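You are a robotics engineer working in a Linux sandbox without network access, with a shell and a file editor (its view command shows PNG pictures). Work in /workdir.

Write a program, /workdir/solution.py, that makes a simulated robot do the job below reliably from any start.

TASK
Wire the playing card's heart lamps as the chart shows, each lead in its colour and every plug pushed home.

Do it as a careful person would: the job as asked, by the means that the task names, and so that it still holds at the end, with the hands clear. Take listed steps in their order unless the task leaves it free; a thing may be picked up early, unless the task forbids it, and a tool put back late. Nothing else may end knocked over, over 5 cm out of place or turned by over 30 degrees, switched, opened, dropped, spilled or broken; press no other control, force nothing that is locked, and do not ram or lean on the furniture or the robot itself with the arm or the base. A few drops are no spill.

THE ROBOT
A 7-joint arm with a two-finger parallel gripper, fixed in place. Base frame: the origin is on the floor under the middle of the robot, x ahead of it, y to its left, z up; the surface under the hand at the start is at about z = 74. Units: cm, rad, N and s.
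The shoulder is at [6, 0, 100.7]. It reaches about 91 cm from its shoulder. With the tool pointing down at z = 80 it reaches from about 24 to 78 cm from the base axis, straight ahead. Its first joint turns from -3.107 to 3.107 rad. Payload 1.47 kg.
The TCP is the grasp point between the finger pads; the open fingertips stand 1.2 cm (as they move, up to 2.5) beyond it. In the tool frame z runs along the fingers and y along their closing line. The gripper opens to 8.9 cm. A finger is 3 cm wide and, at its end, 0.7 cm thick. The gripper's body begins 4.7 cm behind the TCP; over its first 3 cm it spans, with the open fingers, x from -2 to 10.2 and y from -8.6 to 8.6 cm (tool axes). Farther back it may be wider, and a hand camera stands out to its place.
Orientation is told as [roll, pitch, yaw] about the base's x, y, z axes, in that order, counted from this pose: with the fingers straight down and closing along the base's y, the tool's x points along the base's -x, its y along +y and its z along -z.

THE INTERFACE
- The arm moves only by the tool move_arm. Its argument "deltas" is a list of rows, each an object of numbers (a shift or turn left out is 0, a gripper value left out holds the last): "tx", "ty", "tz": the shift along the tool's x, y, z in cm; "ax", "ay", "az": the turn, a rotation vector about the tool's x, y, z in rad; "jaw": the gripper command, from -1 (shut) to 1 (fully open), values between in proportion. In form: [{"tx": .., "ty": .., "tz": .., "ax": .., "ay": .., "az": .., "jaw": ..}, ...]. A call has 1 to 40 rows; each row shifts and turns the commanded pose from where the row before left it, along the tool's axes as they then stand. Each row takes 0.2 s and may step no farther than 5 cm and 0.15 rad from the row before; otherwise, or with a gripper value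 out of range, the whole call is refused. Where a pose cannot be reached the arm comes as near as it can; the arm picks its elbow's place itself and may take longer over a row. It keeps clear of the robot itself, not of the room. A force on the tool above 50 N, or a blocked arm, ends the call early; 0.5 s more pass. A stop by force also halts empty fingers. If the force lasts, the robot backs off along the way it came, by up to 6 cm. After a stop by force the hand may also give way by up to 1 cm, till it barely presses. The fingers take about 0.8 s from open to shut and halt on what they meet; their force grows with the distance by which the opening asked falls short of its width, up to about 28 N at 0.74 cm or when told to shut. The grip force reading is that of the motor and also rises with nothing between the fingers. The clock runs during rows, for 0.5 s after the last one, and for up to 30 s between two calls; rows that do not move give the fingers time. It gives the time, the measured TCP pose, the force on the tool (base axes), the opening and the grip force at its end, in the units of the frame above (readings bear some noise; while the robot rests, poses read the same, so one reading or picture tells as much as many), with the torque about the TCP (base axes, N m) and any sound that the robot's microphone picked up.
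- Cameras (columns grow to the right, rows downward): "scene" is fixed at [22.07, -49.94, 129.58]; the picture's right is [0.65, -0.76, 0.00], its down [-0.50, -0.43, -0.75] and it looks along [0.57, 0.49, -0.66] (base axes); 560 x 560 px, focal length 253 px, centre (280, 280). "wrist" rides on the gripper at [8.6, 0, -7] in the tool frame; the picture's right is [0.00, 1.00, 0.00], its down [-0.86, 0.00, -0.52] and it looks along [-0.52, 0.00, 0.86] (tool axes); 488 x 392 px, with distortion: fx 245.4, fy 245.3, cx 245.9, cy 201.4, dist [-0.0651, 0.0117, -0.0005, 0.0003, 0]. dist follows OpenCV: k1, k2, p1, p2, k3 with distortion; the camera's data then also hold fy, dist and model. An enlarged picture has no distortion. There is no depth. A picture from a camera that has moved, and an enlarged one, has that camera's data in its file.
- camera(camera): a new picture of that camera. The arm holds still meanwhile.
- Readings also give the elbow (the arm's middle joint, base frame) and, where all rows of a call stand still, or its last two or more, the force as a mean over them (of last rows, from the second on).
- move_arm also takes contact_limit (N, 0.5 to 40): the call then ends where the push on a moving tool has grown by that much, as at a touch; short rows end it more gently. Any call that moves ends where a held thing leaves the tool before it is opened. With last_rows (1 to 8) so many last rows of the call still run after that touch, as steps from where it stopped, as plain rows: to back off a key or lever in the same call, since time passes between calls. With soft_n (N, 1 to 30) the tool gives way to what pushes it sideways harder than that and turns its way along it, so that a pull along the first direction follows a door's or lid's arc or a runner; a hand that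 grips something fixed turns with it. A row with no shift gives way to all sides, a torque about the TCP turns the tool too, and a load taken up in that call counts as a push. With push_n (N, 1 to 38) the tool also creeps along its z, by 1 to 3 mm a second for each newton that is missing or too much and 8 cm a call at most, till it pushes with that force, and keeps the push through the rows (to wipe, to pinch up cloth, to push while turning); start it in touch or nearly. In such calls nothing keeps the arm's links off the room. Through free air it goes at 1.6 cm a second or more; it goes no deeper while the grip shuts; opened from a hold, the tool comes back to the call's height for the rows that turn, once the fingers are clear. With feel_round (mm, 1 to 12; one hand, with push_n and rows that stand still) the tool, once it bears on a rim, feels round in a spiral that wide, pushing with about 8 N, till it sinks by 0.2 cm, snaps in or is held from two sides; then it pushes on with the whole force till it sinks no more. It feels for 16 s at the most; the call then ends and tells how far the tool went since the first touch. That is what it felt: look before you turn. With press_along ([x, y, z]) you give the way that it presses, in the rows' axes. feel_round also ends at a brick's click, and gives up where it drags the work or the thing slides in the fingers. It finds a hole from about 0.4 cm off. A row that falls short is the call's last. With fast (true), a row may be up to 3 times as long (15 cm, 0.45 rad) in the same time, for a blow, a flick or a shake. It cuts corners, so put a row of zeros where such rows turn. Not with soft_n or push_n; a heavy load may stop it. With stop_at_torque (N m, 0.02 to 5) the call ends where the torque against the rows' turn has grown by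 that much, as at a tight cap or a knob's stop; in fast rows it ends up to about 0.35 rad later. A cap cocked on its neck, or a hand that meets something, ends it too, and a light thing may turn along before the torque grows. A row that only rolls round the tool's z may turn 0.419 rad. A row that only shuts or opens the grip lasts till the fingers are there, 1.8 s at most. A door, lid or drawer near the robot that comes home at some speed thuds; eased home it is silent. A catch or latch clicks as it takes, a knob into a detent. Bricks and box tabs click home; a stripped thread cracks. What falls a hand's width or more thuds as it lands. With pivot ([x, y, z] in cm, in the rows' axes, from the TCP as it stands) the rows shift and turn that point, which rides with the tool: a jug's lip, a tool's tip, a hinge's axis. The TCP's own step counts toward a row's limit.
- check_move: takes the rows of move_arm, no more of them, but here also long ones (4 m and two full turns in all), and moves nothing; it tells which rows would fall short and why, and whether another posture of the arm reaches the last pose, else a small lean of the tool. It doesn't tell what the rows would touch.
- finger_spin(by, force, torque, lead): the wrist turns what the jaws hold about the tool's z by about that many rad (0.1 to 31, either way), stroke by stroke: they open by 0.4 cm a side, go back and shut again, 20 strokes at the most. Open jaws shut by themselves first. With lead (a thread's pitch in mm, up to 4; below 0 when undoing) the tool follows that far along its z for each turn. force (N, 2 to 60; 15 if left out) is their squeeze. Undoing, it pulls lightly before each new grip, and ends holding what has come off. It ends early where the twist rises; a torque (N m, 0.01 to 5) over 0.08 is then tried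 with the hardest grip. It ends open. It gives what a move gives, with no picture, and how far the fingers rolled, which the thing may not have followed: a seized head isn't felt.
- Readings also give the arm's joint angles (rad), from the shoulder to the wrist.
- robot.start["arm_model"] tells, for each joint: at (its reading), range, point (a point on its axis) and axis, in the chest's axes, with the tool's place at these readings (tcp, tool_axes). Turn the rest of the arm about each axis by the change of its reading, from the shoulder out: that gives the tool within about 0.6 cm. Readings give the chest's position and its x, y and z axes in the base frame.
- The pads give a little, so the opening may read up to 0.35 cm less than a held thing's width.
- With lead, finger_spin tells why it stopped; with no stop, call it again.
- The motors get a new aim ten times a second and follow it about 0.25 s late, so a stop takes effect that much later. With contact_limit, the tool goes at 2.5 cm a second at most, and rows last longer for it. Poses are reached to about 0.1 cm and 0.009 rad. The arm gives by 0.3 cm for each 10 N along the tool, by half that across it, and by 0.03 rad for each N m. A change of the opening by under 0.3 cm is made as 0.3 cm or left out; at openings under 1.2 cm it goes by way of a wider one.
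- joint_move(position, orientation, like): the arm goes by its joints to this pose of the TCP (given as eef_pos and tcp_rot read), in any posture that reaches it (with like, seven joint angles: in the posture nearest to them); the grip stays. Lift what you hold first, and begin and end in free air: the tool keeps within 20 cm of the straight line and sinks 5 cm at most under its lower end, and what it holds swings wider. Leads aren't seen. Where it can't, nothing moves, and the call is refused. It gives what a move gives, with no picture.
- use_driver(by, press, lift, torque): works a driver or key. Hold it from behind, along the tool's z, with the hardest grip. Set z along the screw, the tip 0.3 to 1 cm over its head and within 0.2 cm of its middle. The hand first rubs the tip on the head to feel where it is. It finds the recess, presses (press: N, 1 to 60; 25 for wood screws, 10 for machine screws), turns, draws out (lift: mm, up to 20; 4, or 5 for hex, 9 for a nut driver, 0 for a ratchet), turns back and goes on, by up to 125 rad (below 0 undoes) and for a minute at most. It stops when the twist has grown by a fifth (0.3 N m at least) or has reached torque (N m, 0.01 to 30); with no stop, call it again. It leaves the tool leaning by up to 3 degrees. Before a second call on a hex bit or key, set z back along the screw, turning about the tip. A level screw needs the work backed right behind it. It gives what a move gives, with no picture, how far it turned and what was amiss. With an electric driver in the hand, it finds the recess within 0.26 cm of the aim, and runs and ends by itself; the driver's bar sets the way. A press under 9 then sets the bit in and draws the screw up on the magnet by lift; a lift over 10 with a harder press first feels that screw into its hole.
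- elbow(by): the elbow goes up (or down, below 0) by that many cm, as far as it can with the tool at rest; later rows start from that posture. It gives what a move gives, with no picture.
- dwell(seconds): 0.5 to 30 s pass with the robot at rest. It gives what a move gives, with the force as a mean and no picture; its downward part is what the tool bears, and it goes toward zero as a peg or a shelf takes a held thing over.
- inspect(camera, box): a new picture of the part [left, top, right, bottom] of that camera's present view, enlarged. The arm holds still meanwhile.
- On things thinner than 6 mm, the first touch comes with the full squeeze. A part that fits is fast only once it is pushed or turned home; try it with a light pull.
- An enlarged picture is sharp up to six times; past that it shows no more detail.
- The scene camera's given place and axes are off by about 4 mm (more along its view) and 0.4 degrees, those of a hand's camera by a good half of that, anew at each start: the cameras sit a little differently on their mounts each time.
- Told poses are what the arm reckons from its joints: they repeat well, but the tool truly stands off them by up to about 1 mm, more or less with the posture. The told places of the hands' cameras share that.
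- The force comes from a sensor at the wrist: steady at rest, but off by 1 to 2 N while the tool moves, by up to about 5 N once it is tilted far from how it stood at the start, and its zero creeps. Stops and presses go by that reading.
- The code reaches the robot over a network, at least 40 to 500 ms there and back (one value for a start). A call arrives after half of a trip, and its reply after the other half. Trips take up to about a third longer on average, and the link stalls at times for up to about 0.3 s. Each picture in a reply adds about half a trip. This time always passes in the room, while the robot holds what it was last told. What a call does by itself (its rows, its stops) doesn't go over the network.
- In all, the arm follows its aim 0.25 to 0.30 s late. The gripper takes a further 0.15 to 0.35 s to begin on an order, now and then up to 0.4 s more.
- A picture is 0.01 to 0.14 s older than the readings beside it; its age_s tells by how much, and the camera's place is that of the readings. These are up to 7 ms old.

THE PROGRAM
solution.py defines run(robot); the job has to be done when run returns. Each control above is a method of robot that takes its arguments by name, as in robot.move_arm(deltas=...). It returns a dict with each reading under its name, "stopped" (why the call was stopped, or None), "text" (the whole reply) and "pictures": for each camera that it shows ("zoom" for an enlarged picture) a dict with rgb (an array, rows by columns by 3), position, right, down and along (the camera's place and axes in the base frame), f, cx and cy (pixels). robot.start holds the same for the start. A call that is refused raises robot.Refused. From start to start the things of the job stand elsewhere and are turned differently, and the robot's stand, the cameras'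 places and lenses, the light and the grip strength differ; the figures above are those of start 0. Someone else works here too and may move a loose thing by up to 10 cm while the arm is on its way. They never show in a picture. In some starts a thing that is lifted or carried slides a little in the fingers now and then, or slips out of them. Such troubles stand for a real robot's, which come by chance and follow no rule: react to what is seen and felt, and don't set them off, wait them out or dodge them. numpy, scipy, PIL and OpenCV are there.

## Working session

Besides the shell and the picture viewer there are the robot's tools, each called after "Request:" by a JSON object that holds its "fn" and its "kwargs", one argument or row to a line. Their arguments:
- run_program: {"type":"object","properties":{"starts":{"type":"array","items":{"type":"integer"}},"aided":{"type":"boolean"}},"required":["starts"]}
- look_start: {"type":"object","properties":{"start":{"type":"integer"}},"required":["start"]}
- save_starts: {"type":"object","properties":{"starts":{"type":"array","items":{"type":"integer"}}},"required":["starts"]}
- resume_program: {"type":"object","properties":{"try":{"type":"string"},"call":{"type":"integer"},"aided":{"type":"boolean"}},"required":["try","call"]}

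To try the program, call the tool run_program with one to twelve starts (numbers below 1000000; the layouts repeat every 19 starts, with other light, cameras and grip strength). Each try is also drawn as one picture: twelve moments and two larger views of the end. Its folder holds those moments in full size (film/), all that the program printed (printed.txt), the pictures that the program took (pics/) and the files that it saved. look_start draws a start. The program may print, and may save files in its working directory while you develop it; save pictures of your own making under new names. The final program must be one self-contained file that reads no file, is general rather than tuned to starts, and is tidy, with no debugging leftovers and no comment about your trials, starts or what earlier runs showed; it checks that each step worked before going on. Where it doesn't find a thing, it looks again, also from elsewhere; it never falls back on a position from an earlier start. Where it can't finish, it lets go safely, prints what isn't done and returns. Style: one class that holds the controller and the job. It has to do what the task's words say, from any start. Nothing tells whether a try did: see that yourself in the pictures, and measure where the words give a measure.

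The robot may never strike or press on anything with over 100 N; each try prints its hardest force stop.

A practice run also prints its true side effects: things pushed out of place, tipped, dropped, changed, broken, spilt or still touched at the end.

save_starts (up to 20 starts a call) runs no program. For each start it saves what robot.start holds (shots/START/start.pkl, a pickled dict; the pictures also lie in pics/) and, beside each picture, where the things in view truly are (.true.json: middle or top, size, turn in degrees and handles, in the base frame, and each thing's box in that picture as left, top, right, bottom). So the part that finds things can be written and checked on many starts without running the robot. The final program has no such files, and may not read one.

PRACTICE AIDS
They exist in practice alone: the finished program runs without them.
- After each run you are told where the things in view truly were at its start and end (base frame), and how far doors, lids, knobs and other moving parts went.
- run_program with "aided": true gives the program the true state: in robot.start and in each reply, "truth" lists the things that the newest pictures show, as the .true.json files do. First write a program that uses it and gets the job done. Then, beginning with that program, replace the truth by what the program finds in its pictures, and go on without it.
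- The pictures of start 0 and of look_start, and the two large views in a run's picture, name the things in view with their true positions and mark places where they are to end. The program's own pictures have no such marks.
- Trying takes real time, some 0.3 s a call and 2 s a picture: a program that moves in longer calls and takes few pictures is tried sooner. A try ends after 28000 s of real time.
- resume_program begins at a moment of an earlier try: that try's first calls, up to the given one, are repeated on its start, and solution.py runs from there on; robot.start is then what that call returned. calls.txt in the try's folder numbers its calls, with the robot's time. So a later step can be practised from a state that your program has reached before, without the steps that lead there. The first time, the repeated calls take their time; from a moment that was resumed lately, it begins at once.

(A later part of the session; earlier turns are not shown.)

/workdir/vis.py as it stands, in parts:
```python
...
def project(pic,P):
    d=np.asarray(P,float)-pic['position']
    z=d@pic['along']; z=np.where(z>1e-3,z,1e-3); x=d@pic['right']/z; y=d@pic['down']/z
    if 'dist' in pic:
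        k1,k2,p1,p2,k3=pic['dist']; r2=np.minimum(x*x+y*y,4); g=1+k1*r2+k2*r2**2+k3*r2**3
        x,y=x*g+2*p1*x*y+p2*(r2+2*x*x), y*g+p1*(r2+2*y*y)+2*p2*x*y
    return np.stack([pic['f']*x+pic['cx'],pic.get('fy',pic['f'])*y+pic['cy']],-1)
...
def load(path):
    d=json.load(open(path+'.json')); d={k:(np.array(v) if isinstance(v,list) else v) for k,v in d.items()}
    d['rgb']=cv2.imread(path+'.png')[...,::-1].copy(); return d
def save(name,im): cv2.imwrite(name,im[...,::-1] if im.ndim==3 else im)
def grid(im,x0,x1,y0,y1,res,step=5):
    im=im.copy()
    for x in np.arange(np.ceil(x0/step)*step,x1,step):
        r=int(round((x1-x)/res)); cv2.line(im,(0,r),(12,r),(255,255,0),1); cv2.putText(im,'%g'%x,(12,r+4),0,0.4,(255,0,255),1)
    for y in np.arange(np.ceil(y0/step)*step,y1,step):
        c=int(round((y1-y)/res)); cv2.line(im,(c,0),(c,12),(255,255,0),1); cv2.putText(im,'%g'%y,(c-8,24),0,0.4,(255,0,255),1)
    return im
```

Request:
{"fn": "run_program", "kwargs": {
  "starts": [0,1,2,3,4,5,6,7,8,9]
}}

```text
start 0: the program ran to its end; ended at 24 s after 24 calls; force stops 0; side effects: none; picture: runs/011_start0/film.png
truly, at the start (base frame, cm): red lead middle [64.6, 31.9, 74.2]; red plug middle [76.5, 29.9, 74.6], turned -110.0 degrees; red plug middle [75.0, 25.7, 74.6], turned -110.0 degrees; blue lead middle [69.3, -31.5, 74.5]; blue plug middle [80.9, -35.1, 74.6], turned -119.0 degrees; blue plug middle [78.8, -38.9, 74.6], turned -119.0 degrees; green lead middle [50.8, -34.2, 74.3]; green plug middle [63.2, -33.7, 74.6], turned -102.0 degrees; green plug middle [62.4, -38.2, 74.6], turned -98.0 degrees; green lead middle [63.2, -39.9, 74.2]; green plug middle [74.1, -45.5, 74.6], turned -127.0 degrees; green plug middle [71.5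, -49.0, 74.6], turned -127.0 degrees; green lead middle [52.3, 17.3, 74.2]; green plug middle [64.1, 19.5, 74.6], turned -82.0 degrees; green plug middle [64.7, 15.2, 74.6], turned -82.0 degrees; green lead middle [66.6, 42.3, 74.2]
truly, at the end (base frame, cm): red lead middle [64.6, 31.9, 74.2]; blue lead middle [69.3, -31.5, 74.5]; blue plug middle [80.9, -35.1, 74.6], turned -119.0 degrees; blue plug middle [78.8, -38.9, 74.6], turned -119.0 degrees; green lead middle [50.8, -34.2, 74.3]; green plug middle [63.2, -33.7, 74.6], turned -102.0 degrees; green plug middle [62.4, -38.2, 74.6], turned -98.0 degrees; green lead middle [63.2, -39.9, 74.2]; green plug middle [74.1, -45.5, 74.6], turned -127.0 degrees; green plug middle [71.5, -49.0, 74.6], turned -127.0 degrees; green lead middle [52.3, 17.3, 74.2]; green plug middle [64.1, 19.5, 74.6], turned -82.0 degrees; green plug middle [64.7, 15.2, 74.6], turned -82.0 degrees; green lead middle [66.6, 42.3, 74.2]

start 1: the program ran to its end; ended at 23 s after 24 calls; force stops 0; side effects: none; picture: runs/011_start1/film.png
truly, at the start (base frame, cm): red lead middle [46.4, 28.2, 74.2]; red plug middle [58.3, 30.0, 74.6], turned -92.0 degrees; red plug middle [58.2, 25.6, 74.6], turned -92.0 degrees; blue lead middle [70.3, -28.2, 74.2]; blue plug middle [82.0, -23.9, 74.6], turned -91.0 degrees; blue plug middle [81.9, -28.2, 74.6], turned -91.0 degrees; green lead middle [52.6, -38.5, 74.2]; green plug middle [63.9, -33.6, 74.6], turned -77.0 degrees; green plug middle [64.9, -37.9, 74.6], turned -77.0 degrees; green lead middle [61.6, -56.1, 74.2]; green plug middle [70.9, -48.8, 74.6], turned -53.0 degrees; green plug middle [73.5, -52.3, 74.6], turned -53.0 degrees; green lead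 middle [54.2, 24.7, 74.3]; green plug middle [65.4, 24.6, 74.6], turned -84.0 degrees; green plug middle [65.9, 20.2, 74.6], turned -84.0 degrees; green lead middle [69.1, 25.0, 74.3]
truly, at the end (base frame, cm): red lead middle [46.4, 28.2, 74.2]; red plug middle [58.3, 30.0, 74.6], turned -92.0 degrees; red plug middle [58.2, 25.6, 74.6], turned -92.0 degrees; blue lead middle [70.3, -28.2, 74.2]; blue plug middle [82.0, -23.9, 74.6], turned -91.0 degrees; blue plug middle [81.9, -28.2, 74.6], turned -91.0 degrees; green lead middle [52.6, -38.5, 74.2]; green plug middle [63.9, -33.6, 74.6], turned -77.0 degrees; green plug middle [64.9, -37.9, 74.6], turned -77.0 degrees; green lead middle [61.6, -56.1, 74.2]; green plug middle [70.9, -48.8, 74.6], turned -53.0 degrees; green plug middle [73.5, -52.3, 74.6], turned -53.0 degrees; green lead middle [54.2, 24.7, 74.3]; green plug middle [65.4, 24.6, 74.6], turned -84.0 degrees; green plug middle [65.9, 20.2, 74.6], turned -84.0 degrees; green lead middle [69.1, 25.0, 74.3]

start 2: the program ran to its end; ended at 23 s after 24 calls; force stops 0; side effects: none; picture: runs/011_start2/film.png
truly, at the start (base frame, cm): red lead middle [56.4, 42.5, 74.2]; red plug middle [68.3, 40.5, 74.6], turned -110.0 degrees; red plug middle [66.8, 36.3, 74.6], turned -110.0 degrees; blue lead middle [54.4, -24.2, 74.2]; blue plug middle [66.1, -20.5, 74.6], turned -83.0 degrees; blue plug middle [66.7, -24.9, 74.6], turned -83.0 degrees; green lead middle [70.2, -42.5, 74.2]; green lead middle [60.0, -31.7, 74.2]; green lead middle [51.1, 31.1, 74.2]; green plug middle [63.4, 31.1, 74.6], turned -100.0 degrees; green plug middle [62.6, 26.8, 74.6], turned -100.0 degrees; green lead middle [71.6, 30.1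, 74.2]; green plug middle [80.8, 38.0, 74.6], turned -59.0 degrees; green plug middle [83.0, 34.2, 74.6], turned -59.0 degrees
truly, at the end (base frame, cm): red lead middle [56.4, 42.5, 74.2]; red plug middle [68.3, 40.5, 74.6], turned -110.0 degrees; red plug middle [66.8, 36.3, 74.6], turned -110.0 degrees; blue lead middle [54.4, -24.2, 74.2]; blue plug middle [66.1, -20.5, 74.6], turned -83.0 degrees; blue plug middle [66.7, -24.9, 74.6], turned -83.0 degrees; green lead middle [70.2, -42.5, 74.2]; green plug middle [78.6, -33.5, 74.6], turned -53.0 degrees; green plug middle [81.2, -37.0, 74.6], turned -53.0 degrees; green lead middle [60.0, -31.7, 74.2]; green plug middle [72.1, -29.2, 74.6], turned -88.0 degrees; green plug middle [72.2, -33.5, 74.6], turned -88.0 degrees; green lead middle [51.1, 31.1, 74.2]; green plug middle [63.4, 31.1, 74.6], turned -100.0 degrees; green plug middle [62.6, 26.8, 74.6], turned -100.0 degrees; green lead middle [71.6, 30.1, 74.2]

start 3: the program ran to its end; ended at 22 s after 24 calls; force stops 0; side effects: none; picture: runs/011_start3/film.png
truly, at the start (base frame, cm): red lead middle [66.8, 24.6, 74.2]; red plug middle [78.0, 25.1, 74.6], turned -83.0 degrees; red plug middle [78.6, 20.8, 74.6], turned -83.0 degrees; blue lead middle [70.8, -35.4, 74.2]; blue plug middle [82.9, -32.9, 74.6], turned -89.0 degrees; blue plug middle [83.0, -37.3, 74.6], turned -89.0 degrees; green lead middle [52.3, -37.1, 74.2]; green plug middle [63.6, -41.8, 74.6], turned -123.0 degrees; green plug middle [61.2, -45.5, 74.6], turned -123.0 degrees; green lead middle [61.5, -54.5, 74.2]; green plug middle [73.8, -53.6, 74.6], turned -75.0 degrees; green lead middle [47.7, 19.7, 74.2]; green plug middle [59.3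, 23.5, 74.6], turned -82.0 degrees; green plug middle [60.0, 19.2, 74.6], turned -82.0 degrees; green lead middle [55.5, 44.3, 74.2]; green plug middle [67.8, 43.5, 74.6], turned -104.0 degrees
truly, at the end (base frame, cm): red lead middle [66.8, 24.6, 74.2]; red plug middle [78.6, 20.8, 74.6], turned -83.0 degrees; blue lead middle [70.8, -35.4, 74.2]; blue plug middle [82.9, -32.9, 74.6], turned -89.0 degrees; blue plug middle [83.0, -37.3, 74.6], turned -89.0 degrees; green lead middle [52.3, -37.1, 74.2]; green plug middle [63.6, -41.8, 74.6], turned -123.0 degrees; green plug middle [61.2, -45.5, 74.6], turned -123.0 degrees; green lead middle [61.5, -54.5, 74.2]; green plug middle [72.7, -49.3, 74.6], turned -75.0 degrees; green plug middle [73.8, -53.6, 74.6], turned -75.0 degrees; green lead middle [47.7, 19.7, 74.2]; green plug middle [59.3, 23.5, 74.6], turned -82.0 degrees; green plug middle [60.0, 19.2, 74.6], turned -82.0 degrees; green lead middle [55.5, 44.3, 74.2]; green plug middle [67.8, 43.5, 74.6], turned -104.0 degrees

start 4: the program ran to its end; ended at 24 s after 24 calls; force stops 0; side effects: none; picture: runs/011_start4/film.png
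truly, at the start (base frame, cm): red lead middle [45.2, 36.9, 74.2]; red plug middle [56.8, 40.3, 74.6], turned -84.0 degrees; red plug middle [57.3, 35.9, 74.6], turned -84.0 degrees; blue lead middle [54.6, -20.4, 74.2]; blue plug middle [67.2, -19.9, 74.6], turned -110.0 degrees; green lead middle [69.5, -28.1, 74.3]; green plug middle [81.7, -27.1, 74.6], turned -93.0 degrees; green plug middle [81.5, -31.4, 74.6], turned -95.0 degrees; green lead middle [62.8, -31.3, 74.3]; green lead middle [60.7, 27.7, 74.2]; green plug middle [71.1, 33.2, 74.6], turned -62.0 degrees; green plug middle [73.2, 29.3, 74.6], turned -62.0 degrees; green lead middle [52.7, 45.9, 74.2]; green plug middle [64.8, 47.7, 74.6], turned -92.0 degrees; green plug middle [64.7, 43.3, 74.6], turned -92.0 degrees
truly, at the end (base frame, cm): red lead middle [45.2, 36.9, 74.2]; red plug middle [56.8, 40.3, 74.6], turned -84.0 degrees; red plug middle [57.3, 35.9, 74.6], turned -84.0 degrees; blue lead middle [54.6, -20.4, 74.2]; blue plug middle [67.2, -19.9, 74.6], turned -110.0 degrees; blue plug middle [65.7, -24.0, 74.6], turned -110.0 degrees; green lead middle [69.5, -28.1, 74.3]; green plug middle [81.7, -27.1, 74.6], turned -93.0 degrees; green plug middle [81.5, -31.4, 74.6], turned -95.0 degrees; green lead middle [62.8, -31.3, 74.3]; green plug middle [73.4, -37.0, 74.6], turned -134.0 degrees; green plug middle [70.9, -40.9, 74.6], turned -128.0 degrees; green lead middle [60.7, 27.7, 74.2]; green plug middle [71.1, 33.2, 74.6], turned -62.0 degrees; green plug middle [73.2, 29.3, 74.6], turned -62.0 degrees; green lead middle [52.7, 45.9, 74.2]

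start 5: the program ran to its end; ended at 24 s after 24 calls; force stops 0; side effects: none; picture: runs/011_start5/film.png
truly, at the start (base frame, cm): red lead middle [60.0, 26.0, 74.2]; red plug middle [71.3, 30.1, 74.6], turned -80.0 degrees; red plug middle [72.1, 25.8, 74.6], turned -80.0 degrees; blue lead middle [52.6, -39.7, 74.2]; blue plug middle [64.0, -35.0, 74.6], turned -58.0 degrees; green lead middle [65.7, -41.0, 74.3]; green plug middle [77.1, -39.7, 74.6], turned -66.0 degrees; green lead middle [59.1, -47.3, 74.3]; green plug middle [70.8, -46.2, 74.6], turned -100.0 degrees; green plug middle [71.3, -51.1, 74.6], turned -97.0 degrees; green lead middle [56.6, 16.3, 74.2]; green plug middle [67.5, 20.1, 74.6], turned -67.0 degrees; green plug middle [69.2, 16.0, 74.6], turned -67.0 degrees; green lead middle [52.9, 35.6, 74.2]; green plug middle [65.0, 37.4, 74.6], turned -92.0 degrees; green plug middle [64.9, 33.0, 74.6], turned -92.0 degrees
truly, at the end (base frame, cm): blue lead middle [52.6, -39.7, 74.2]; blue plug middle [61.6, -31.3, 74.6], turned -58.0 degrees; blue plug middle [64.0, -35.0, 74.6], turned -58.0 degrees; green lead middle [65.7, -41.0, 74.3]; green plug middle [77.3, -34.8, 74.6], turned -70.0 degrees; green plug middle [77.1, -39.7, 74.6], turned -66.0 degrees; green lead middle [59.1, -47.3, 74.3]; green plug middle [70.8, -46.2, 74.6], turned -100.0 degrees; green plug middle [71.3, -51.1, 74.6], turned -97.0 degrees; green lead middle [56.6, 16.3, 74.2]; green plug middle [67.5, 20.1, 74.6], turned -67.0 degrees; green plug middle [69.2, 16.0, 74.6], turned -67.0 degrees

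start 6: the program ran to its end; ended at 21 s after 24 calls; force stops 0; side effects: none; picture: runs/011_start6/film.png
truly, at the start (base frame, cm): red lead middle [68.9, 35.8, 74.2]; red plug middle [80.0, 40.6, 74.6], turned -77.0 degrees; red plug middle [80.9, 36.3, 74.6], turned -77.0 degrees; blue lead middle [72.2, -30.7, 74.2]; green lead middle [67.0, -40.4, 74.2]; green plug middle [77.1, -33.9, 74.6], turned -68.0 degrees; green plug middle [78.8, -37.9, 74.6], turned -68.0 degrees; green lead middle [48.0, -35.2, 74.2]; green plug middle [59.9, -38.2, 74.6], turned -115.0 degrees; green plug middle [58.1, -42.2, 74.6], turned -115.0 degrees; green lead middle [60.4, 35.2, 74.3]; green lead middle [50.9, 54.3, 74.2]; green plug middle [61.8, 48.6, 74.6], turned -128.0 degrees; green plug middle [59.2, 45.1, 74.6], turned -128.0 degrees
truly, at the end (base frame, cm): red lead middle [68.9, 35.8, 74.2]; red plug middle [80.0, 40.6, 74.6], turned -77.0 degrees; red plug middle [80.9, 36.3, 74.6], turned -77.0 degrees; blue lead middle [72.2, -30.7, 74.2]; blue plug middle [83.3, -25.4, 74.6], turned -75.0 degrees; blue plug middle [84.4, -29.7, 74.6], turned -75.0 degrees; green lead middle [67.0, -40.4, 74.2]; green plug middle [77.1, -33.9, 74.6], turned -68.0 degrees; green plug middle [78.8, -37.9, 74.6], turned -68.0 degrees; green lead middle [48.0, -35.2, 74.2]; green plug middle [59.9, -38.2, 74.6], turned -115.0 degrees; green plug middle [58.1, -42.2, 74.6], turned -115.0 degrees; green lead middle [60.4, 35.2, 74.3]; green lead middle [50.9, 54.3, 74.2]; green plug middle [61.8, 48.6, 74.6], turned -128.0 degrees; green plug middle [59.2, 45.1, 74.6], turned -128.0 degrees

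start 7: the program ran to its end; ended at 32 s after 24 calls; force stops 0; side effects: none; picture: runs/011_start7/film.png
truly, at the start (base frame, cm): red lead middle [50.2, 25.6, 74.4]; red plug middle [60.8, 29.7, 74.6], turned -70.0 degrees; red plug middle [62.4, 25.5, 74.6], turned -70.0 degrees; blue lead middle [56.5, -22.4, 74.2]; blue plug middle [68.9, -21.0, 74.6], turned -101.0 degrees; green lead middle [66.3, -35.4, 74.2]; green lead middle [62.2, -51.6, 74.2]; green plug middle [71.9, -44.0, 74.6], turned -62.0 degrees; green plug middle [73.9, -47.8, 74.6], turned -62.0 degrees; green lead middle [61.1, 34.3, 74.2]; green plug middle [73.4, 35.5, 74.6], turned -95.0 degrees; green plug middle [73.0, 31.1, 74.6], turned -95.0 degrees; green lead middle [59.2, 53.4, 74.2]; green plug middle [70.6, 48.7, 74.6], turned -122.0 degrees; green plug middle [68.3, 45.0, 74.6], turned -122.0 degrees
truly, at the end (base frame, cm): red lead middle [50.2, 25.6, 74.4]; blue lead middle [56.5, -22.4, 74.2]; blue plug middle [68.9, -21.0, 74.6], turned -101.0 degrees; blue plug middle [68.1, -25.3, 74.6], turned -101.0 degrees; green lead middle [66.3, -35.4, 74.2]; green plug middle [78.2, -32.2, 74.6], turned -85.0 degrees; green plug middle [78.5, -36.6, 74.6], turned -85.0 degrees; green lead middle [62.2, -51.6, 74.2]; green plug middle [71.9, -44.0, 74.6], turned -62.0 degrees; green plug middle [73.9, -47.8, 74.6], turned -62.0 degrees; green lead middle [61.1, 34.3, 74.2]

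start 8: the program ran to its end; ended at 26 s after 24 calls; force stops 0; side effects: none; picture: runs/011_start8/film.png
truly, at the start (base frame, cm): red lead middle [70.1, 33.8, 74.2]; red plug middle [78.1, 42.9, 74.6], turned -52.0 degrees; red plug middle [80.8, 39.4, 74.6], turned -52.0 degrees; blue lead middle [52.2, -22.6, 74.2]; blue plug middle [64.0, -19.2, 74.6], turned -84.0 degrees; blue plug middle [64.4, -23.6, 74.6], turned -84.0 degrees; green lead middle [69.4, -28.7, 74.2]; green plug middle [81.8, -27.5, 74.6], turned -102.0 degrees; green lead middle [70.2, -36.4, 74.2]; green plug middle [81.5, -41.2, 74.6], turned -103.0 degrees; green lead middle [55.0, 26.5, 74.3]; green plug middle [65.6, 31.0, 74.6], turned -63.0 degrees; green plug middle [67.6, 27.1, 74.6], turned -63.0 degrees; green lead middle [49.1, 42.1, 74.2]; green plug middle [58.7, 49.7, 74.6], turned -62.0 degrees; green plug middle [60.8, 45.8, 74.6], turned -62.0 degrees
truly, at the end (base frame, cm): red lead middle [70.1, 33.8, 74.2]; red plug middle [78.1, 42.9, 74.6], turned -52.0 degrees; red plug middle [80.8, 39.4, 74.6], turned -52.0 degrees; blue lead middle [52.2, -22.6, 74.2]; blue plug middle [64.0, -19.2, 74.6], turned -84.0 degrees; blue plug middle [64.4, -23.6, 74.6], turned -84.0 degrees; green lead middle [69.4, -28.7, 74.2]; green plug middle [81.8, -27.5, 74.6], turned -102.0 degrees; green plug middle [80.9, -31.8, 74.6], turned -102.0 degrees; green lead middle [70.2, -36.4, 74.2]; green plug middle [82.5, -36.9, 74.6], turned -103.0 degrees; green plug middle [81.5, -41.2, 74.6], turned -103.0 degrees; green lead middle [55.0, 26.5, 74.3]; green plug middle [65.6, 31.0, 74.6], turned -63.0 degrees; green plug middle [67.6, 27.1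, 74.6], turned -63.0 degrees; green lead middle [49.1, 42.1, 74.2]

start 9: the program ran to its end; ended at 30 s after 24 calls; force stops 0; side effects: none; picture: runs/011_start9/film.png
truly, at the start (base frame, cm): red lead middle [53.3, 28.1, 74.3]; red plug middle [65.4, 31.4, 74.6], turned -84.0 degrees; red plug middle [64.5, 28.0, 74.6], turned -76.0 degrees; blue lead middle [61.0, -30.9, 74.2]; blue plug middle [73.6, -31.6, 74.6], turned -116.0 degrees; blue plug middle [71.6, -35.5, 74.6], turned -117.0 degrees; green lead middle [60.0, -39.6, 74.3]; green plug middle [73.0, -41.0, 74.6], turned -102.0 degrees; green plug middle [70.5, -42.7, 74.6], turned -94.0 degrees; green lead middle [63.3, -46.1, 74.3]; green plug middle [74.4, -50.5, 74.6], turned -123.0 degrees; green plug middle [72.7, -54.5, 74.6], turned -123.0 degrees; green lead middle [61.5, 22.6, 74.3]; green plug middle [73.6, 21.3, 74.6], turned -104.0 degrees; green lead middle [64.9, 42.2, 74.2]; green plug middle [77.2, 42.2, 74.6], turned -100.0 degrees
truly, at the end (base frame, cm): red lead middle [53.3, 28.1, 74.3]; blue lead middle [61.0, -30.9, 74.2]; blue plug middle [73.6, -31.6, 74.6], turned -116.0 degrees; blue plug middle [71.6, -35.5, 74.6], turned -117.0 degrees; green lead middle [60.0, -39.6, 74.3]; green plug middle [73.0, -41.0, 74.6], turned -102.0 degrees; green plug middle [70.5, -42.7, 74.6], turned -94.0 degrees; green lead middle [63.3, -46.1, 74.3]; green plug middle [74.4, -50.5, 74.6], turned -123.0 degrees; green plug middle [72.7, -54.5, 74.6], turned -123.0 degrees; green lead middle [61.5, 22.6, 74.3]; green plug middle [73.6, 21.3, 74.6], turned -104.0 degrees; green plug middle [72.7, 17.4, 74.6], turned -109.0 degrees; green lead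 middle [64.9, 42.2, 74.2]
```

Request:
{"fn": "run_program", "kwargs": {
  "starts": [10,11,12,13,14,15,16,17,18]
}}

```text
start 10: the program ran to its end; ended at 21 s after 24 calls; force stops 0; side effects: none; picture: runs/012_start10/film.png
truly, at the start (base frame, cm): red lead middle [71.9, 29.3, 74.3]; red plug middle [83.7, 27.7, 74.6], turned -103.0 degrees; red plug middle [82.5, 23.6, 74.6], turned -108.0 degrees; blue lead middle [57.2, -31.7, 74.2]; blue plug middle [69.6, -30.4, 74.6], turned -102.0 degrees; blue plug middle [68.7, -34.7, 74.6], turned -102.0 degrees; green lead middle [71.6, -37.5, 74.2]; green plug middle [81.8, -30.4, 74.6], turned -68.0 degrees; green plug middle [83.4, -34.5, 74.6], turned -68.0 degrees; green lead middle [63.0, -53.2, 74.2]; green plug middle [73.2, -46.3, 74.6], turned -66.0 degrees; green lead middle [49.2, 16.2, 74.2]; green plug middle [60.3, 20.4, 74.6], turned -72.0 degrees; green plug middle [61.7, 16.2, 74.6], turned -72.0 degrees; green lead middle [68.8, 36.9, 74.4]; green plug middle [80.2, 42.1, 74.6], turned -77.0 degrees
truly, at the end (base frame, cm): red lead middle [71.9, 29.3, 74.3]; blue lead middle [57.2, -31.7, 74.2]; blue plug middle [69.6, -30.4, 74.6], turned -102.0 degrees; blue plug middle [68.7, -34.7, 74.6], turned -102.0 degrees; green lead middle [71.6, -37.5, 74.2]; green plug middle [81.8, -30.4, 74.6], turned -68.0 degrees; green plug middle [83.4, -34.5, 74.6], turned -68.0 degrees; green lead middle [63.0, -53.2, 74.2]; green plug middle [73.2, -46.3, 74.6], turned -66.0 degrees; green plug middle [75.0, -50.4, 74.6], turned -66.0 degrees; green lead middle [49.2, 16.2, 74.2]; green plug middle [60.3, 20.4, 74.6], turned -72.0 degrees; green plug middle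 [61.7, 16.2, 74.6], turned -72.0 degrees; green lead middle [68.8, 36.9, 74.4]; green plug middle [80.2, 42.1, 74.6], turned -77.0 degrees

start 11: the program ran to its end; ended at 25 s after 24 calls; force stops 0; side effects: none; picture: runs/012_start11/film.png
truly, at the start (base frame, cm): red lead middle [49.2, 33.7, 74.2]; red plug middle [59.6, 27.6, 74.6], turned -110.0 degrees; blue lead middle [56.8, -31.5, 74.4]; blue plug middle [68.8, -30.9, 74.6], turned -102.0 degrees; blue plug middle [68.7, -35.7, 74.6], turned -97.0 degrees; green lead middle [67.3, -34.7, 74.2]; green plug middle [79.2, -38.0, 74.6], turned -115.0 degrees; green plug middle [77.3, -42.0, 74.6], turned -115.0 degrees; green lead middle [61.3, -47.8, 74.2]; green lead middle [66.5, 22.7, 74.3]; green lead middle [67.4, 26.8, 74.2]; green plug middle [76.3, 35.3, 74.6], turned -57.0 degrees; green plug middle [78.8, 31.6, 74.6], turned -57.0 degrees
truly, at the end (base frame, cm): red lead middle [49.2, 33.7, 74.2]; blue lead middle [56.8, -31.5, 74.4]; blue plug middle [68.8, -30.9, 74.6], turned -102.0 degrees; blue plug middle [68.7, -35.7, 74.6], turned -97.0 degrees; green lead middle [67.3, -34.7, 74.2]; green plug middle [79.2, -38.0, 74.6], turned -115.0 degrees; green plug middle [77.3, -42.0, 74.6], turned -115.0 degrees; green lead middle [61.3, -47.8, 74.2]; green plug middle [73.5, -49.5, 74.6], turned -108.0 degrees; green plug middle [72.2, -53.6, 74.6], turned -108.0 degrees; green lead middle [66.5, 22.7, 74.3]; green plug middle [79.0, 21.3, 74.6], turned -120.0 degrees; green plug middle [76.8, 17.5, 74.6], turned -120.0 degrees; green lead middle [67.4, 26.8, 74.2]

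start 12: the program ran to its end; ended at 26 s after 24 calls; force stops 0; side effects: none; picture: runs/012_start12/film.png
truly, at the start (base frame, cm): red lead middle [61.9, 24.7, 74.2]; red plug middle [73.8, 26.0, 74.6], turned -94.0 degrees; red plug middle [73.5, 21.6, 74.6], turned -94.0 degrees; blue lead middle [49.3, -38.3, 74.3]; blue plug middle [61.7, -37.9, 74.6], turned -99.0 degrees; blue plug middle [60.9, -42.3, 74.6], turned -97.0 degrees; green lead middle [64.0, -42.7, 74.2]; green plug middle [75.7, -39.0, 74.6], turned -83.0 degrees; green plug middle [76.3, -43.4, 74.6], turned -83.0 degrees; green lead middle [60.4, -50.5, 74.2]; green plug middle [72.6, -48.7, 74.6], turned -92.0 degrees; green plug middle [72.5, -53.1, 74.6], turned -92.0 degrees; green lead middle [48.2, 11.2, 74.2]; green plug middle [59.8, 15.3, 74.6], turned -81.0 degrees; green plug middle [60.5, 10.9, 74.6], turned -81.0 degrees; green lead middle [61.4, 33.0, 74.2]
truly, at the end (base frame, cm): red lead middle [61.9, 24.7, 74.2]; red plug middle [73.8, 26.0, 74.6], turned -94.0 degrees; red plug middle [73.5, 21.6, 74.6], turned -94.0 degrees; blue lead middle [49.3, -38.3, 74.3]; blue plug middle [61.7, -37.9, 74.6], turned -99.0 degrees; blue plug middle [60.9, -42.3, 74.6], turned -97.0 degrees; green lead middle [64.0, -42.7, 74.2]; green plug middle [75.7, -39.0, 74.6], turned -83.0 degrees; green plug middle [76.3, -43.4, 74.6], turned -83.0 degrees; green lead middle [60.4, -50.5, 74.2]; green plug middle [72.6, -48.7, 74.6], turned -92.0 degrees; green plug middle [72.5, -53.1, 74.6], turned -92.0 degrees; green lead middle [48.2, 11.2, 74.2]; green plug middle [59.8, 15.3, 74.6], turned -81.0 degrees; green plug middle [60.5, 10.9, 74.6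], turned -81.0 degrees; green lead middle [61.4, 33.0, 74.2]

start 13: the program ran to its end; ended at 23 s after 24 calls; force stops 0; side effects: none; picture: runs/012_start13/film.png
truly, at the start (base frame, cm): red lead middle [53.8, 27.2, 74.3]; red plug middle [65.4, 31.1, 74.6], turned -79.0 degrees; red plug middle [65.4, 27.8, 74.6], turned -83.0 degrees; blue lead middle [71.5, -32.2, 74.2]; blue plug middle [84.0, -31.5, 74.6], turned -106.0 degrees; blue plug middle [82.9, -35.7, 74.6], turned -106.0 degrees; green lead middle [53.2, -45.3, 74.2]; green plug middle [64.6, -40.7, 74.6], turned -78.0 degrees; green plug middle [65.5, -45.0, 74.6], turned -78.0 degrees; green lead middle [50.8, -53.3, 74.2]; green plug middle [62.4, -49.2, 74.6], turned -81.0 degrees; green plug middle [63.1, -53.5, 74.6], turned -81.0 degrees; green lead middle [61.2, 23.8, 74.2]; green plug middle [73.3, 25.6, 74.6], turned -89.0 degrees; green plug middle [73.2, 21.3, 74.6], turned -91.0 degrees; green lead middle [71.5, 32.8, 74.2]
truly, at the end (base frame, cm): red lead middle [53.8, 27.2, 74.3]; red plug middle [65.4, 31.1, 74.6], turned -79.0 degrees; red plug middle [65.4, 27.8, 74.6], turned -83.0 degrees; blue lead middle [71.5, -32.2, 74.2]; blue plug middle [84.0, -31.5, 74.6], turned -106.0 degrees; blue plug middle [82.9, -35.7, 74.6], turned -106.0 degrees; green lead middle [53.2, -45.3, 74.2]; green plug middle [64.6, -40.7, 74.6], turned -78.0 degrees; green plug middle [65.5, -45.0, 74.6], turned -78.0 degrees; green lead middle [50.8, -53.3, 74.2]; green plug middle [62.4, -49.2, 74.6], turned -81.0 degrees; green plug middle [63.1, -53.5, 74.6], turned -81.0 degrees; green lead middle [61.2, 23.8, 74.2]; green plug middle [73.2,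 21.3, 74.6], turned -91.0 degrees; green lead middle [71.5, 32.8, 74.2]

start 14: the program ran to its end; ended at 24 s after 24 calls; force stops 0; side effects: none; picture: runs/012_start14/film.png
truly, at the start (base frame, cm): red lead middle [69.2, 38.0, 74.2]; red plug middle [81.3, 37.8, 74.6], turned -101.0 degrees; red plug middle [80.4, 33.7, 74.6], turned -108.0 degrees; blue lead middle [57.4, -26.9, 74.2]; blue plug middle [69.7, -26.4, 74.6], turned -98.0 degrees; blue plug middle [69.1, -30.8, 74.6], turned -98.0 degrees; green lead middle [69.9, -35.9, 74.2]; green lead middle [49.5, -37.4, 74.2]; green plug middle [60.3, -43.3, 74.6], turned -129.0 degrees; green plug middle [57.6, -46.7, 74.6], turned -129.0 degrees; green lead middle [68.2, 34.0, 74.3]; green plug middle [79.2, 28.5, 74.6], turned -128.0 degrees; green plug middle [76.5, 25.1, 74.6], turned -127.0 degrees; green lead middle [61.8, 39.0, 74.4]; green plug middle [72.5, 45.3, 74.6], turned -70.0 degrees; green plug middle [73.9, 41.1, 74.6], turned -71.0 degrees
truly, at the end (base frame, cm): red lead middle [69.2, 38.0, 74.2]; blue lead middle [57.4, -26.9, 74.2]; blue plug middle [69.7, -26.4, 74.6], turned -98.0 degrees; blue plug middle [69.1, -30.8, 74.6], turned -98.0 degrees; green lead middle [69.9, -35.9, 74.2]; green plug middle [81.8, -39.1, 74.6], turned -120.0 degrees; green plug middle [79.6, -42.9, 74.6], turned -120.0 degrees; green lead middle [49.5, -37.4, 74.2]; green plug middle [60.3, -43.3, 74.6], turned -129.0 degrees; green plug middle [57.6, -46.7, 74.6], turned -129.0 degrees; green lead middle [68.2, 34.0, 74.3]; green lead middle [61.8, 39.0, 74.4]

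start 15: the program ran to its end; ended at 26 s after 24 calls; force stops 0; side effects: none; picture: runs/012_start15/film.png
truly, at the start (base frame, cm): red lead middle [50.0, 32.0, 74.2]; red plug middle [62.0, 31.4, 74.6], turned -102.0 degrees; red plug middle [61.0, 27.1, 74.6], turned -103.0 degrees; blue lead middle [69.0, -44.5, 74.2]; blue plug middle [77.9, -36.0, 74.6], turned -57.0 degrees; blue plug middle [80.3, -39.7, 74.6], turned -57.0 degrees; green lead middle [56.7, -32.8, 74.2]; green plug middle [68.8, -30.2, 74.6], turned -88.0 degrees; green plug middle [68.9, -34.6, 74.6], turned -88.0 degrees; green lead middle [48.3, -55.9, 74.2]; green plug middle [59.4, -50.5, 74.6], turned -74.0 degrees; green plug middle [60.6, -54.7, 74.6], turned -74.0 degrees; green lead middle [67.4, 29.7, 74.2]; green plug middle [79.2, 26.1, 74.6], turned -117.0 degrees; green plug middle [77.1, 22.1, 74.6], turned -117.0 degrees; green lead middle [70.1, 40.4, 74.2]
truly, at the end (base frame, cm): red lead middle [50.0, 32.0, 74.2]; blue lead middle [69.0, -44.5, 74.2]; blue plug middle [77.9, -36.0, 74.6], turned -57.0 degrees; blue plug middle [80.3, -39.7, 74.6], turned -57.0 degrees; green lead middle [56.7, -32.8, 74.2]; green plug middle [68.8, -30.2, 74.6], turned -88.0 degrees; green plug middle [68.9, -34.6, 74.6], turned -88.0 degrees; green lead middle [48.3, -55.9, 74.2]; green plug middle [59.4, -50.5, 74.6], turned -74.0 degrees; green plug middle [60.6, -54.7, 74.6], turned -74.0 degrees; green lead middle [67.4, 29.7, 74.2]; green plug middle [77.1, 22.1, 74.6], turned -117.0 degrees; green lead middle [70.1, 40.4, 74.2]

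start 16: the program ran to its end; ended at 29 s after 24 calls; force stops 0; side effects: none; picture: runs/012_start16/film.png
truly, at the start (base frame, cm): red lead middle [49.1, 30.1, 74.2]; red plug middle [60.9, 32.6, 74.6], turned -88.0 degrees; red plug middle [61.1, 28.2, 74.6], turned -88.0 degrees; blue lead middle [70.0, -41.7, 74.2]; blue plug middle [80.0, -34.6, 74.6], turned -65.0 degrees; blue plug middle [81.9, -38.6, 74.6], turned -65.0 degrees; green lead middle [51.5, -38.5, 74.2]; green plug middle [63.1, -34.4, 74.6], turned -81.0 degrees; green plug middle [63.9, -38.7, 74.6], turned -81.0 degrees; green lead middle [54.5, -57.7, 74.2]; green plug middle [65.1, -51.5, 74.6], turned -70.0 degrees; green plug middle [66.6, -55.7, 74.6], turned -70.0 degrees; green lead middle [53.1, 20.7, 74.2]; green plug middle [65.3, 19.0, 74.6], turned -108.0 degrees; green plug middle [63.9, 14.9, 74.6], turned -107.0 degrees; green lead middle [63.6, 45.3, 74.2]
truly, at the end (base frame, cm): red lead middle [49.1, 30.1, 74.2]; red plug middle [60.9, 32.6, 74.6], turned -88.0 degrees; red plug middle [61.1, 28.2, 74.6], turned -88.0 degrees; blue lead middle [70.0, -41.7, 74.2]; blue plug middle [80.0, -34.6, 74.6], turned -65.0 degrees; blue plug middle [81.9, -38.6, 74.6], turned -65.0 degrees; green lead middle [51.5, -38.5, 74.2]; green plug middle [63.1, -34.4, 74.6], turned -81.0 degrees; green plug middle [63.9, -38.7, 74.6], turned -81.0 degrees; green lead middle [54.5, -57.7, 74.2]; green plug middle [65.1, -51.5, 74.6], turned -70.0 degrees; green plug middle [66.6, -55.7, 74.6], turned -70.0 degrees; green lead middle [53.1, 20.7, 74.2]; green plug middle [65.3, 19.0, 74.6], turned -108.0 degrees; green plug middle [63.9, 14.9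, 74.6], turned -107.0 degrees; green lead middle [63.6, 45.3, 74.2]

start 17: the program ran to its end; ended at 20 s after 24 calls; force stops 0; side effects: none; picture: runs/012_start17/film.png
truly, at the start (base frame, cm): red lead middle [59.9, 26.4, 74.2]; red plug middle [70.5, 30.1, 74.6], turned -91.0 degrees; red plug middle [72.6, 26.1, 74.6], turned -86.0 degrees; blue lead middle [51.2, -29.4, 74.2]; blue plug middle [63.8, -30.1, 74.6], turned -122.0 degrees; blue plug middle [61.5, -33.8, 74.6], turned -122.0 degrees; green lead middle [67.1, -32.0, 74.5]; green lead middle [51.0, -49.1, 74.2]; green plug middle [63.3, -50.1, 74.6], turned -105.0 degrees; green plug middle [62.2, -54.4, 74.6], turned -105.0 degrees; green lead middle [59.4, 21.4, 74.3]; green plug middle [71.6, 18.7, 74.6], turned -107.0 degrees; green plug middle [70.1, 16.3, 74.6], turned -108.0 degrees; green lead middle [71.3, 38.2, 74.2]; green plug middle [82.9, 34.1, 74.6], turned -120.0 degrees; green plug middle [80.7, 30.3, 74.6], turned -120.0 degrees
truly, at the end (base frame, cm): red lead middle [59.9, 26.4, 74.2]; red plug middle [70.5, 30.1, 74.6], turned -91.0 degrees; red plug middle [72.6, 26.1, 74.6], turned -86.0 degrees; blue lead middle [51.2, -29.4, 74.2]; blue plug middle [63.8, -30.1, 74.6], turned -122.0 degrees; blue plug middle [61.5, -33.8, 74.6], turned -122.0 degrees; green lead middle [67.1, -32.0, 74.5]; green plug middle [79.6, -32.5, 74.6], turned -128.0 degrees; green plug middle [76.9, -35.9, 74.6], turned -129.0 degrees; green lead middle [51.0, -49.1, 74.2]; green plug middle [63.3, -50.1, 74.6], turned -105.0 degrees; green plug middle [62.2, -54.4, 74.6], turned -105.0 degrees; green lead middle [59.4, 21.4, 74.3]; green plug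 middle [71.6, 18.7, 74.6], turned -107.0 degrees; green plug middle [70.1, 16.3, 74.6], turned -108.0 degrees; green lead middle [71.3, 38.2, 74.2]

start 18: the program ran to its end; ended at 26 s after 24 calls; force stops 0; side effects: none; picture: runs/012_start18/film.png
truly, at the start (base frame, cm): red lead middle [51.7, 35.0, 74.5]; red plug middle [62.1, 41.3, 74.6], turned -68.0 degrees; red plug middle [63.4, 37.4, 74.6], turned -68.0 degrees; blue lead middle [48.6, -24.2, 74.2]; blue plug middle [60.1, -19.8, 74.6], turned -79.0 degrees; blue plug middle [60.9, -24.1, 74.6], turned -79.0 degrees; green lead middle [67.4, -36.8, 74.2]; green plug middle [77.9, -31.1, 74.6], turned -64.0 degrees; green plug middle [79.8, -35.0, 74.6], turned -64.0 degrees; green lead middle [54.7, -50.9, 74.2]; green lead middle [53.8, 32.9, 74.3]; green plug middle [66.2, 32.1, 74.6], turned -105.0 degrees; green plug middle [64.9, 28.0, 74.6], turned -103.0 degrees; green lead middle [72.3, 37.9, 74.2]; green plug middle [82.0, 36.5, 74.6], turned -75.0 degrees; green plug middle [83.1, 32.2, 74.6], turned -75.0 degrees
truly, at the end (base frame, cm): red lead middle [51.7, 35.0, 74.5]; blue lead middle [48.6, -24.2, 74.2]; blue plug middle [60.1, -19.8, 74.6], turned -79.0 degrees; blue plug middle [60.9, -24.1, 74.6], turned -79.0 degrees; green lead middle [67.4, -36.8, 74.2]; green plug middle [77.9, -31.1, 74.6], turned -64.0 degrees; green plug middle [79.8, -35.0, 74.6], turned -64.0 degrees; green lead middle [54.7, -50.9, 74.2]; green plug middle [64.2, -43.1, 74.6], turned -61.0 degrees; green plug middle [66.4, -46.9, 74.6], turned -61.0 degrees; green lead middle [53.8, 32.9, 74.3]; green lead middle [72.3, 37.9, 74.2]
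```

```bash
cd /workdir && cat runs/011_start0/log.txt && mkdir -p scan && for i in $(seq 0 18); do cp runs/01[12]_start$i/P.pkl scan/$i.pkl; done; python3 - <<'EOF'
import pickle,numpy as np,cv2
from vis import *
ims=[]
for i in range(19):
    P=pickle.load(open(f'scan/{i}.pkl','rb')); ims.append(cv2.resize(P['chart']['rgb'],None,fx=.7,fy=.7,interpolation=cv2.INTER_AREA))
ims.append(ims[0]*0)
save('tmp/m.png',np.vstack([np.hstack(ims[i:i+5]) for i in range(0,20,5)]))
EOF
```

```text
(array([ 0.65,  0.08,  0.  ,  1.51, -0.  ,  1.55,  0.65]), [0.506, 0.077, 0.154, 1.513, -0.01, 1.552, 0.661], 7.7)
(array([ 0.71, -0.13,  0.  ,  2.06, -0.57,  0.8 ,  1.02]), [0.675, -0.131, 0.031, 2.053, -0.553, 0.799, 1.018], 9.8)
(array([-0.  , -0.53,  0.  ,  2.46,  0.  ,  0.58, -0.  ]), [-0.002, -0.531, 0.003, 2.464, -0.003, 0.576, 0.007], 12.3)
(array([-0.  , -0.27,  0.  ,  1.88,  0.  ,  1.53, -0.  ]), [0.0, -0.271, 0.0, 1.883, 0.002, 1.529, 0.002], 14.8)
(array([-0.  , -0.09,  0.  ,  2.52, -0.  , -0.38,  0.  ]), [-0.003, -0.091, 0.003, 2.517, 0.0, -0.386, 0.002], 18.2)
(array([-0.65,  0.08,  0.  ,  1.51, -0.  ,  1.55, -0.65]), [-0.585, 0.082, -0.072, 1.503, 0.003, 1.559, -0.656], 21.4)
(array([-0.71, -0.13,  0.  ,  2.06,  0.57,  0.8 , -1.02]), [-0.595, -0.134, -0.108, 2.059, 0.548, 0.789, -1.012], 23.6)
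```

View /workdir/tmp/m.png

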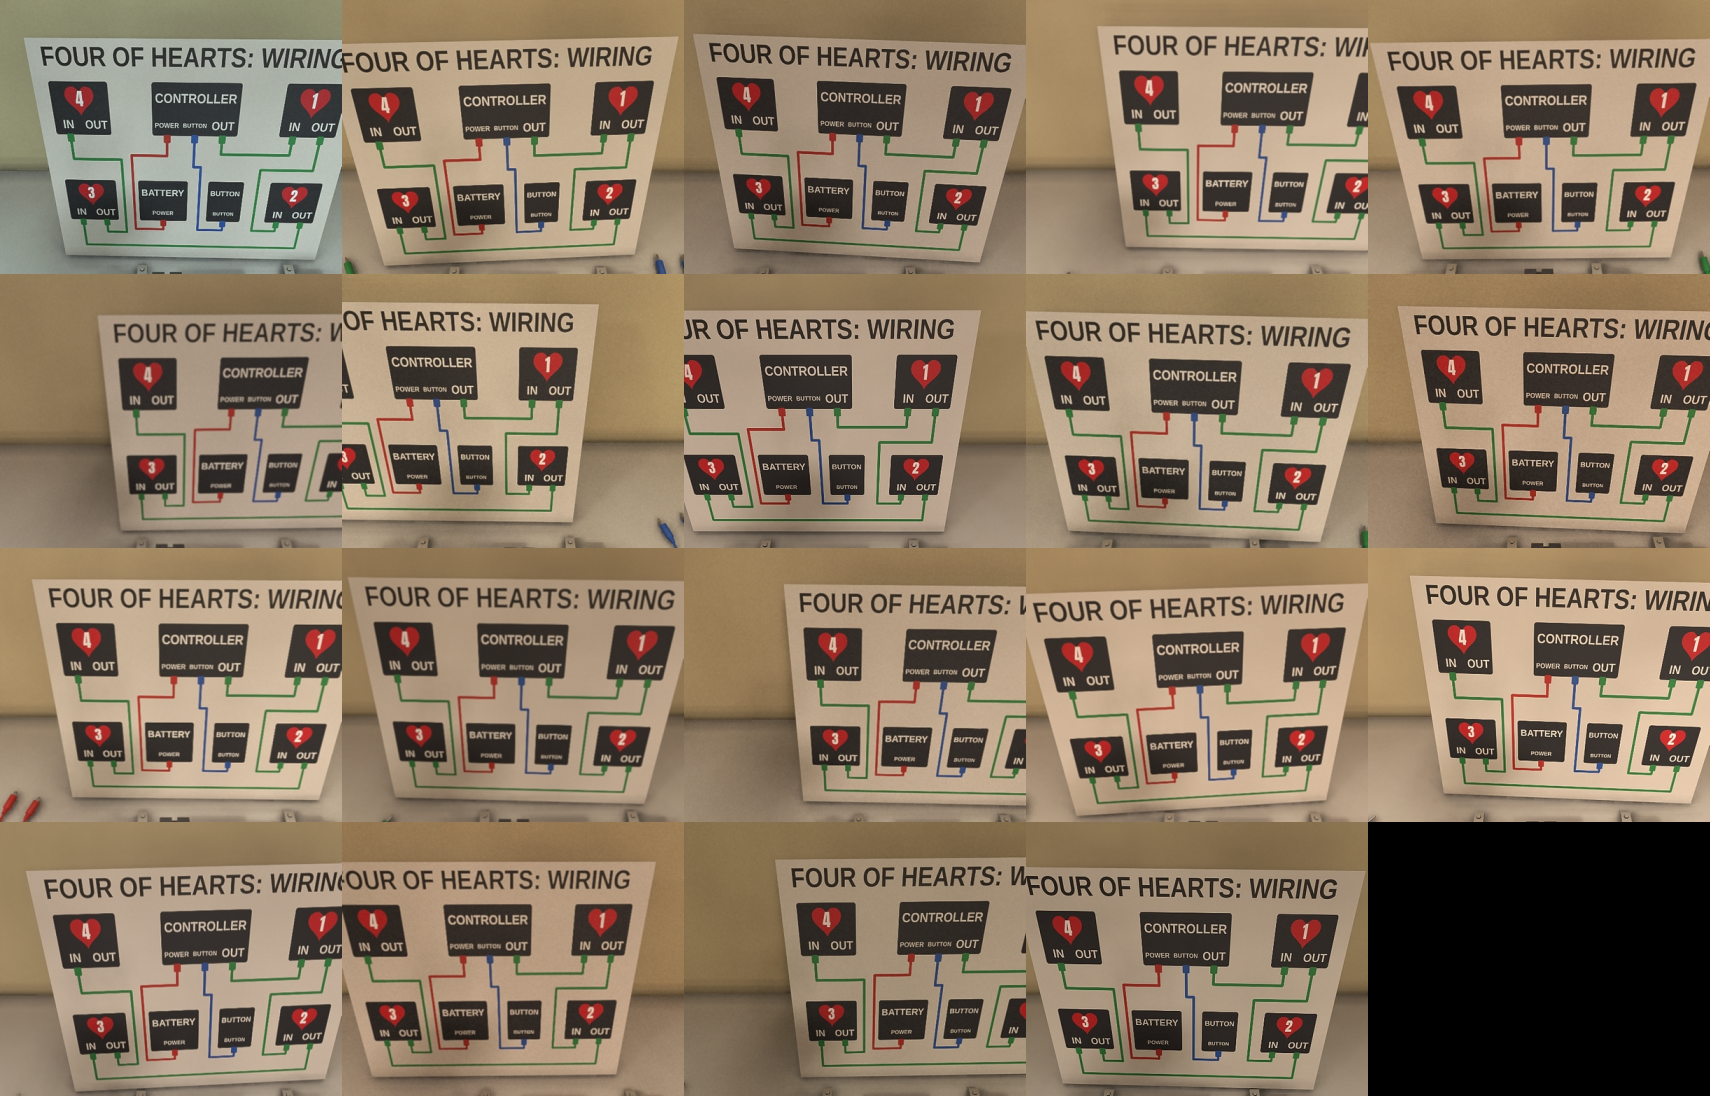

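```bash
cd /workdir && cat > t4.py <<'EOF'
import pickle,numpy as np,cv2,sys
from vis import *
def mosaic(pics,z,x0,x1,y0,y1,res=0.1):
    X,Y=np.meshgrid(np.arange(x1,x0,-res),np.arange(y1,y0,-res),indexing='ij'); P=np.stack([X,Y,np.full_like(X,z)],-1)
    acc=np.zeros(X.shape+(3,),np.float32); W=np.zeros(X.shape,np.float32)
    for p in pics:
        uv=project(p,P).astype(np.float32); h,w=p['rgb'].shape[:2]
        wt=np.clip(np.minimum(np.minimum(uv[...,0],w-uv[...,0]),np.minimum(uv[...,1],h-uv[...,1]))-2,0,30)**2
        acc+=cv2.remap(p['rgb'],uv[...,0]-0.5,uv[...,1]-0.5,cv2.INTER_CUBIC)*wt[...,None]; W+=wt
    return (acc/np.maximum(W,1e-6)[...,None]).astype(np.uint8)
if __name__=='__main__':
    rows=[]
    for i in map(int,sys.argv[1:]):
        P=pickle.load(open(f'scan/{i}.pkl','rb'))
        L=mosaic([P[k] for k in P if k[0]=='L'],74.3,20,92,-10,70); R=mosaic([P[k] for k in P if k[0]=='R'],74.3,20,92,-70,10)
        rows.append(np.hstack([grid(L,20,92,-10,70,.1,10),grid(R,20,92,-70,10,.1,10)]))
    save('tmp/m.png',np.vstack(rows))
EOF
python3 t4.py 5 9
```

```text
(no output)
```

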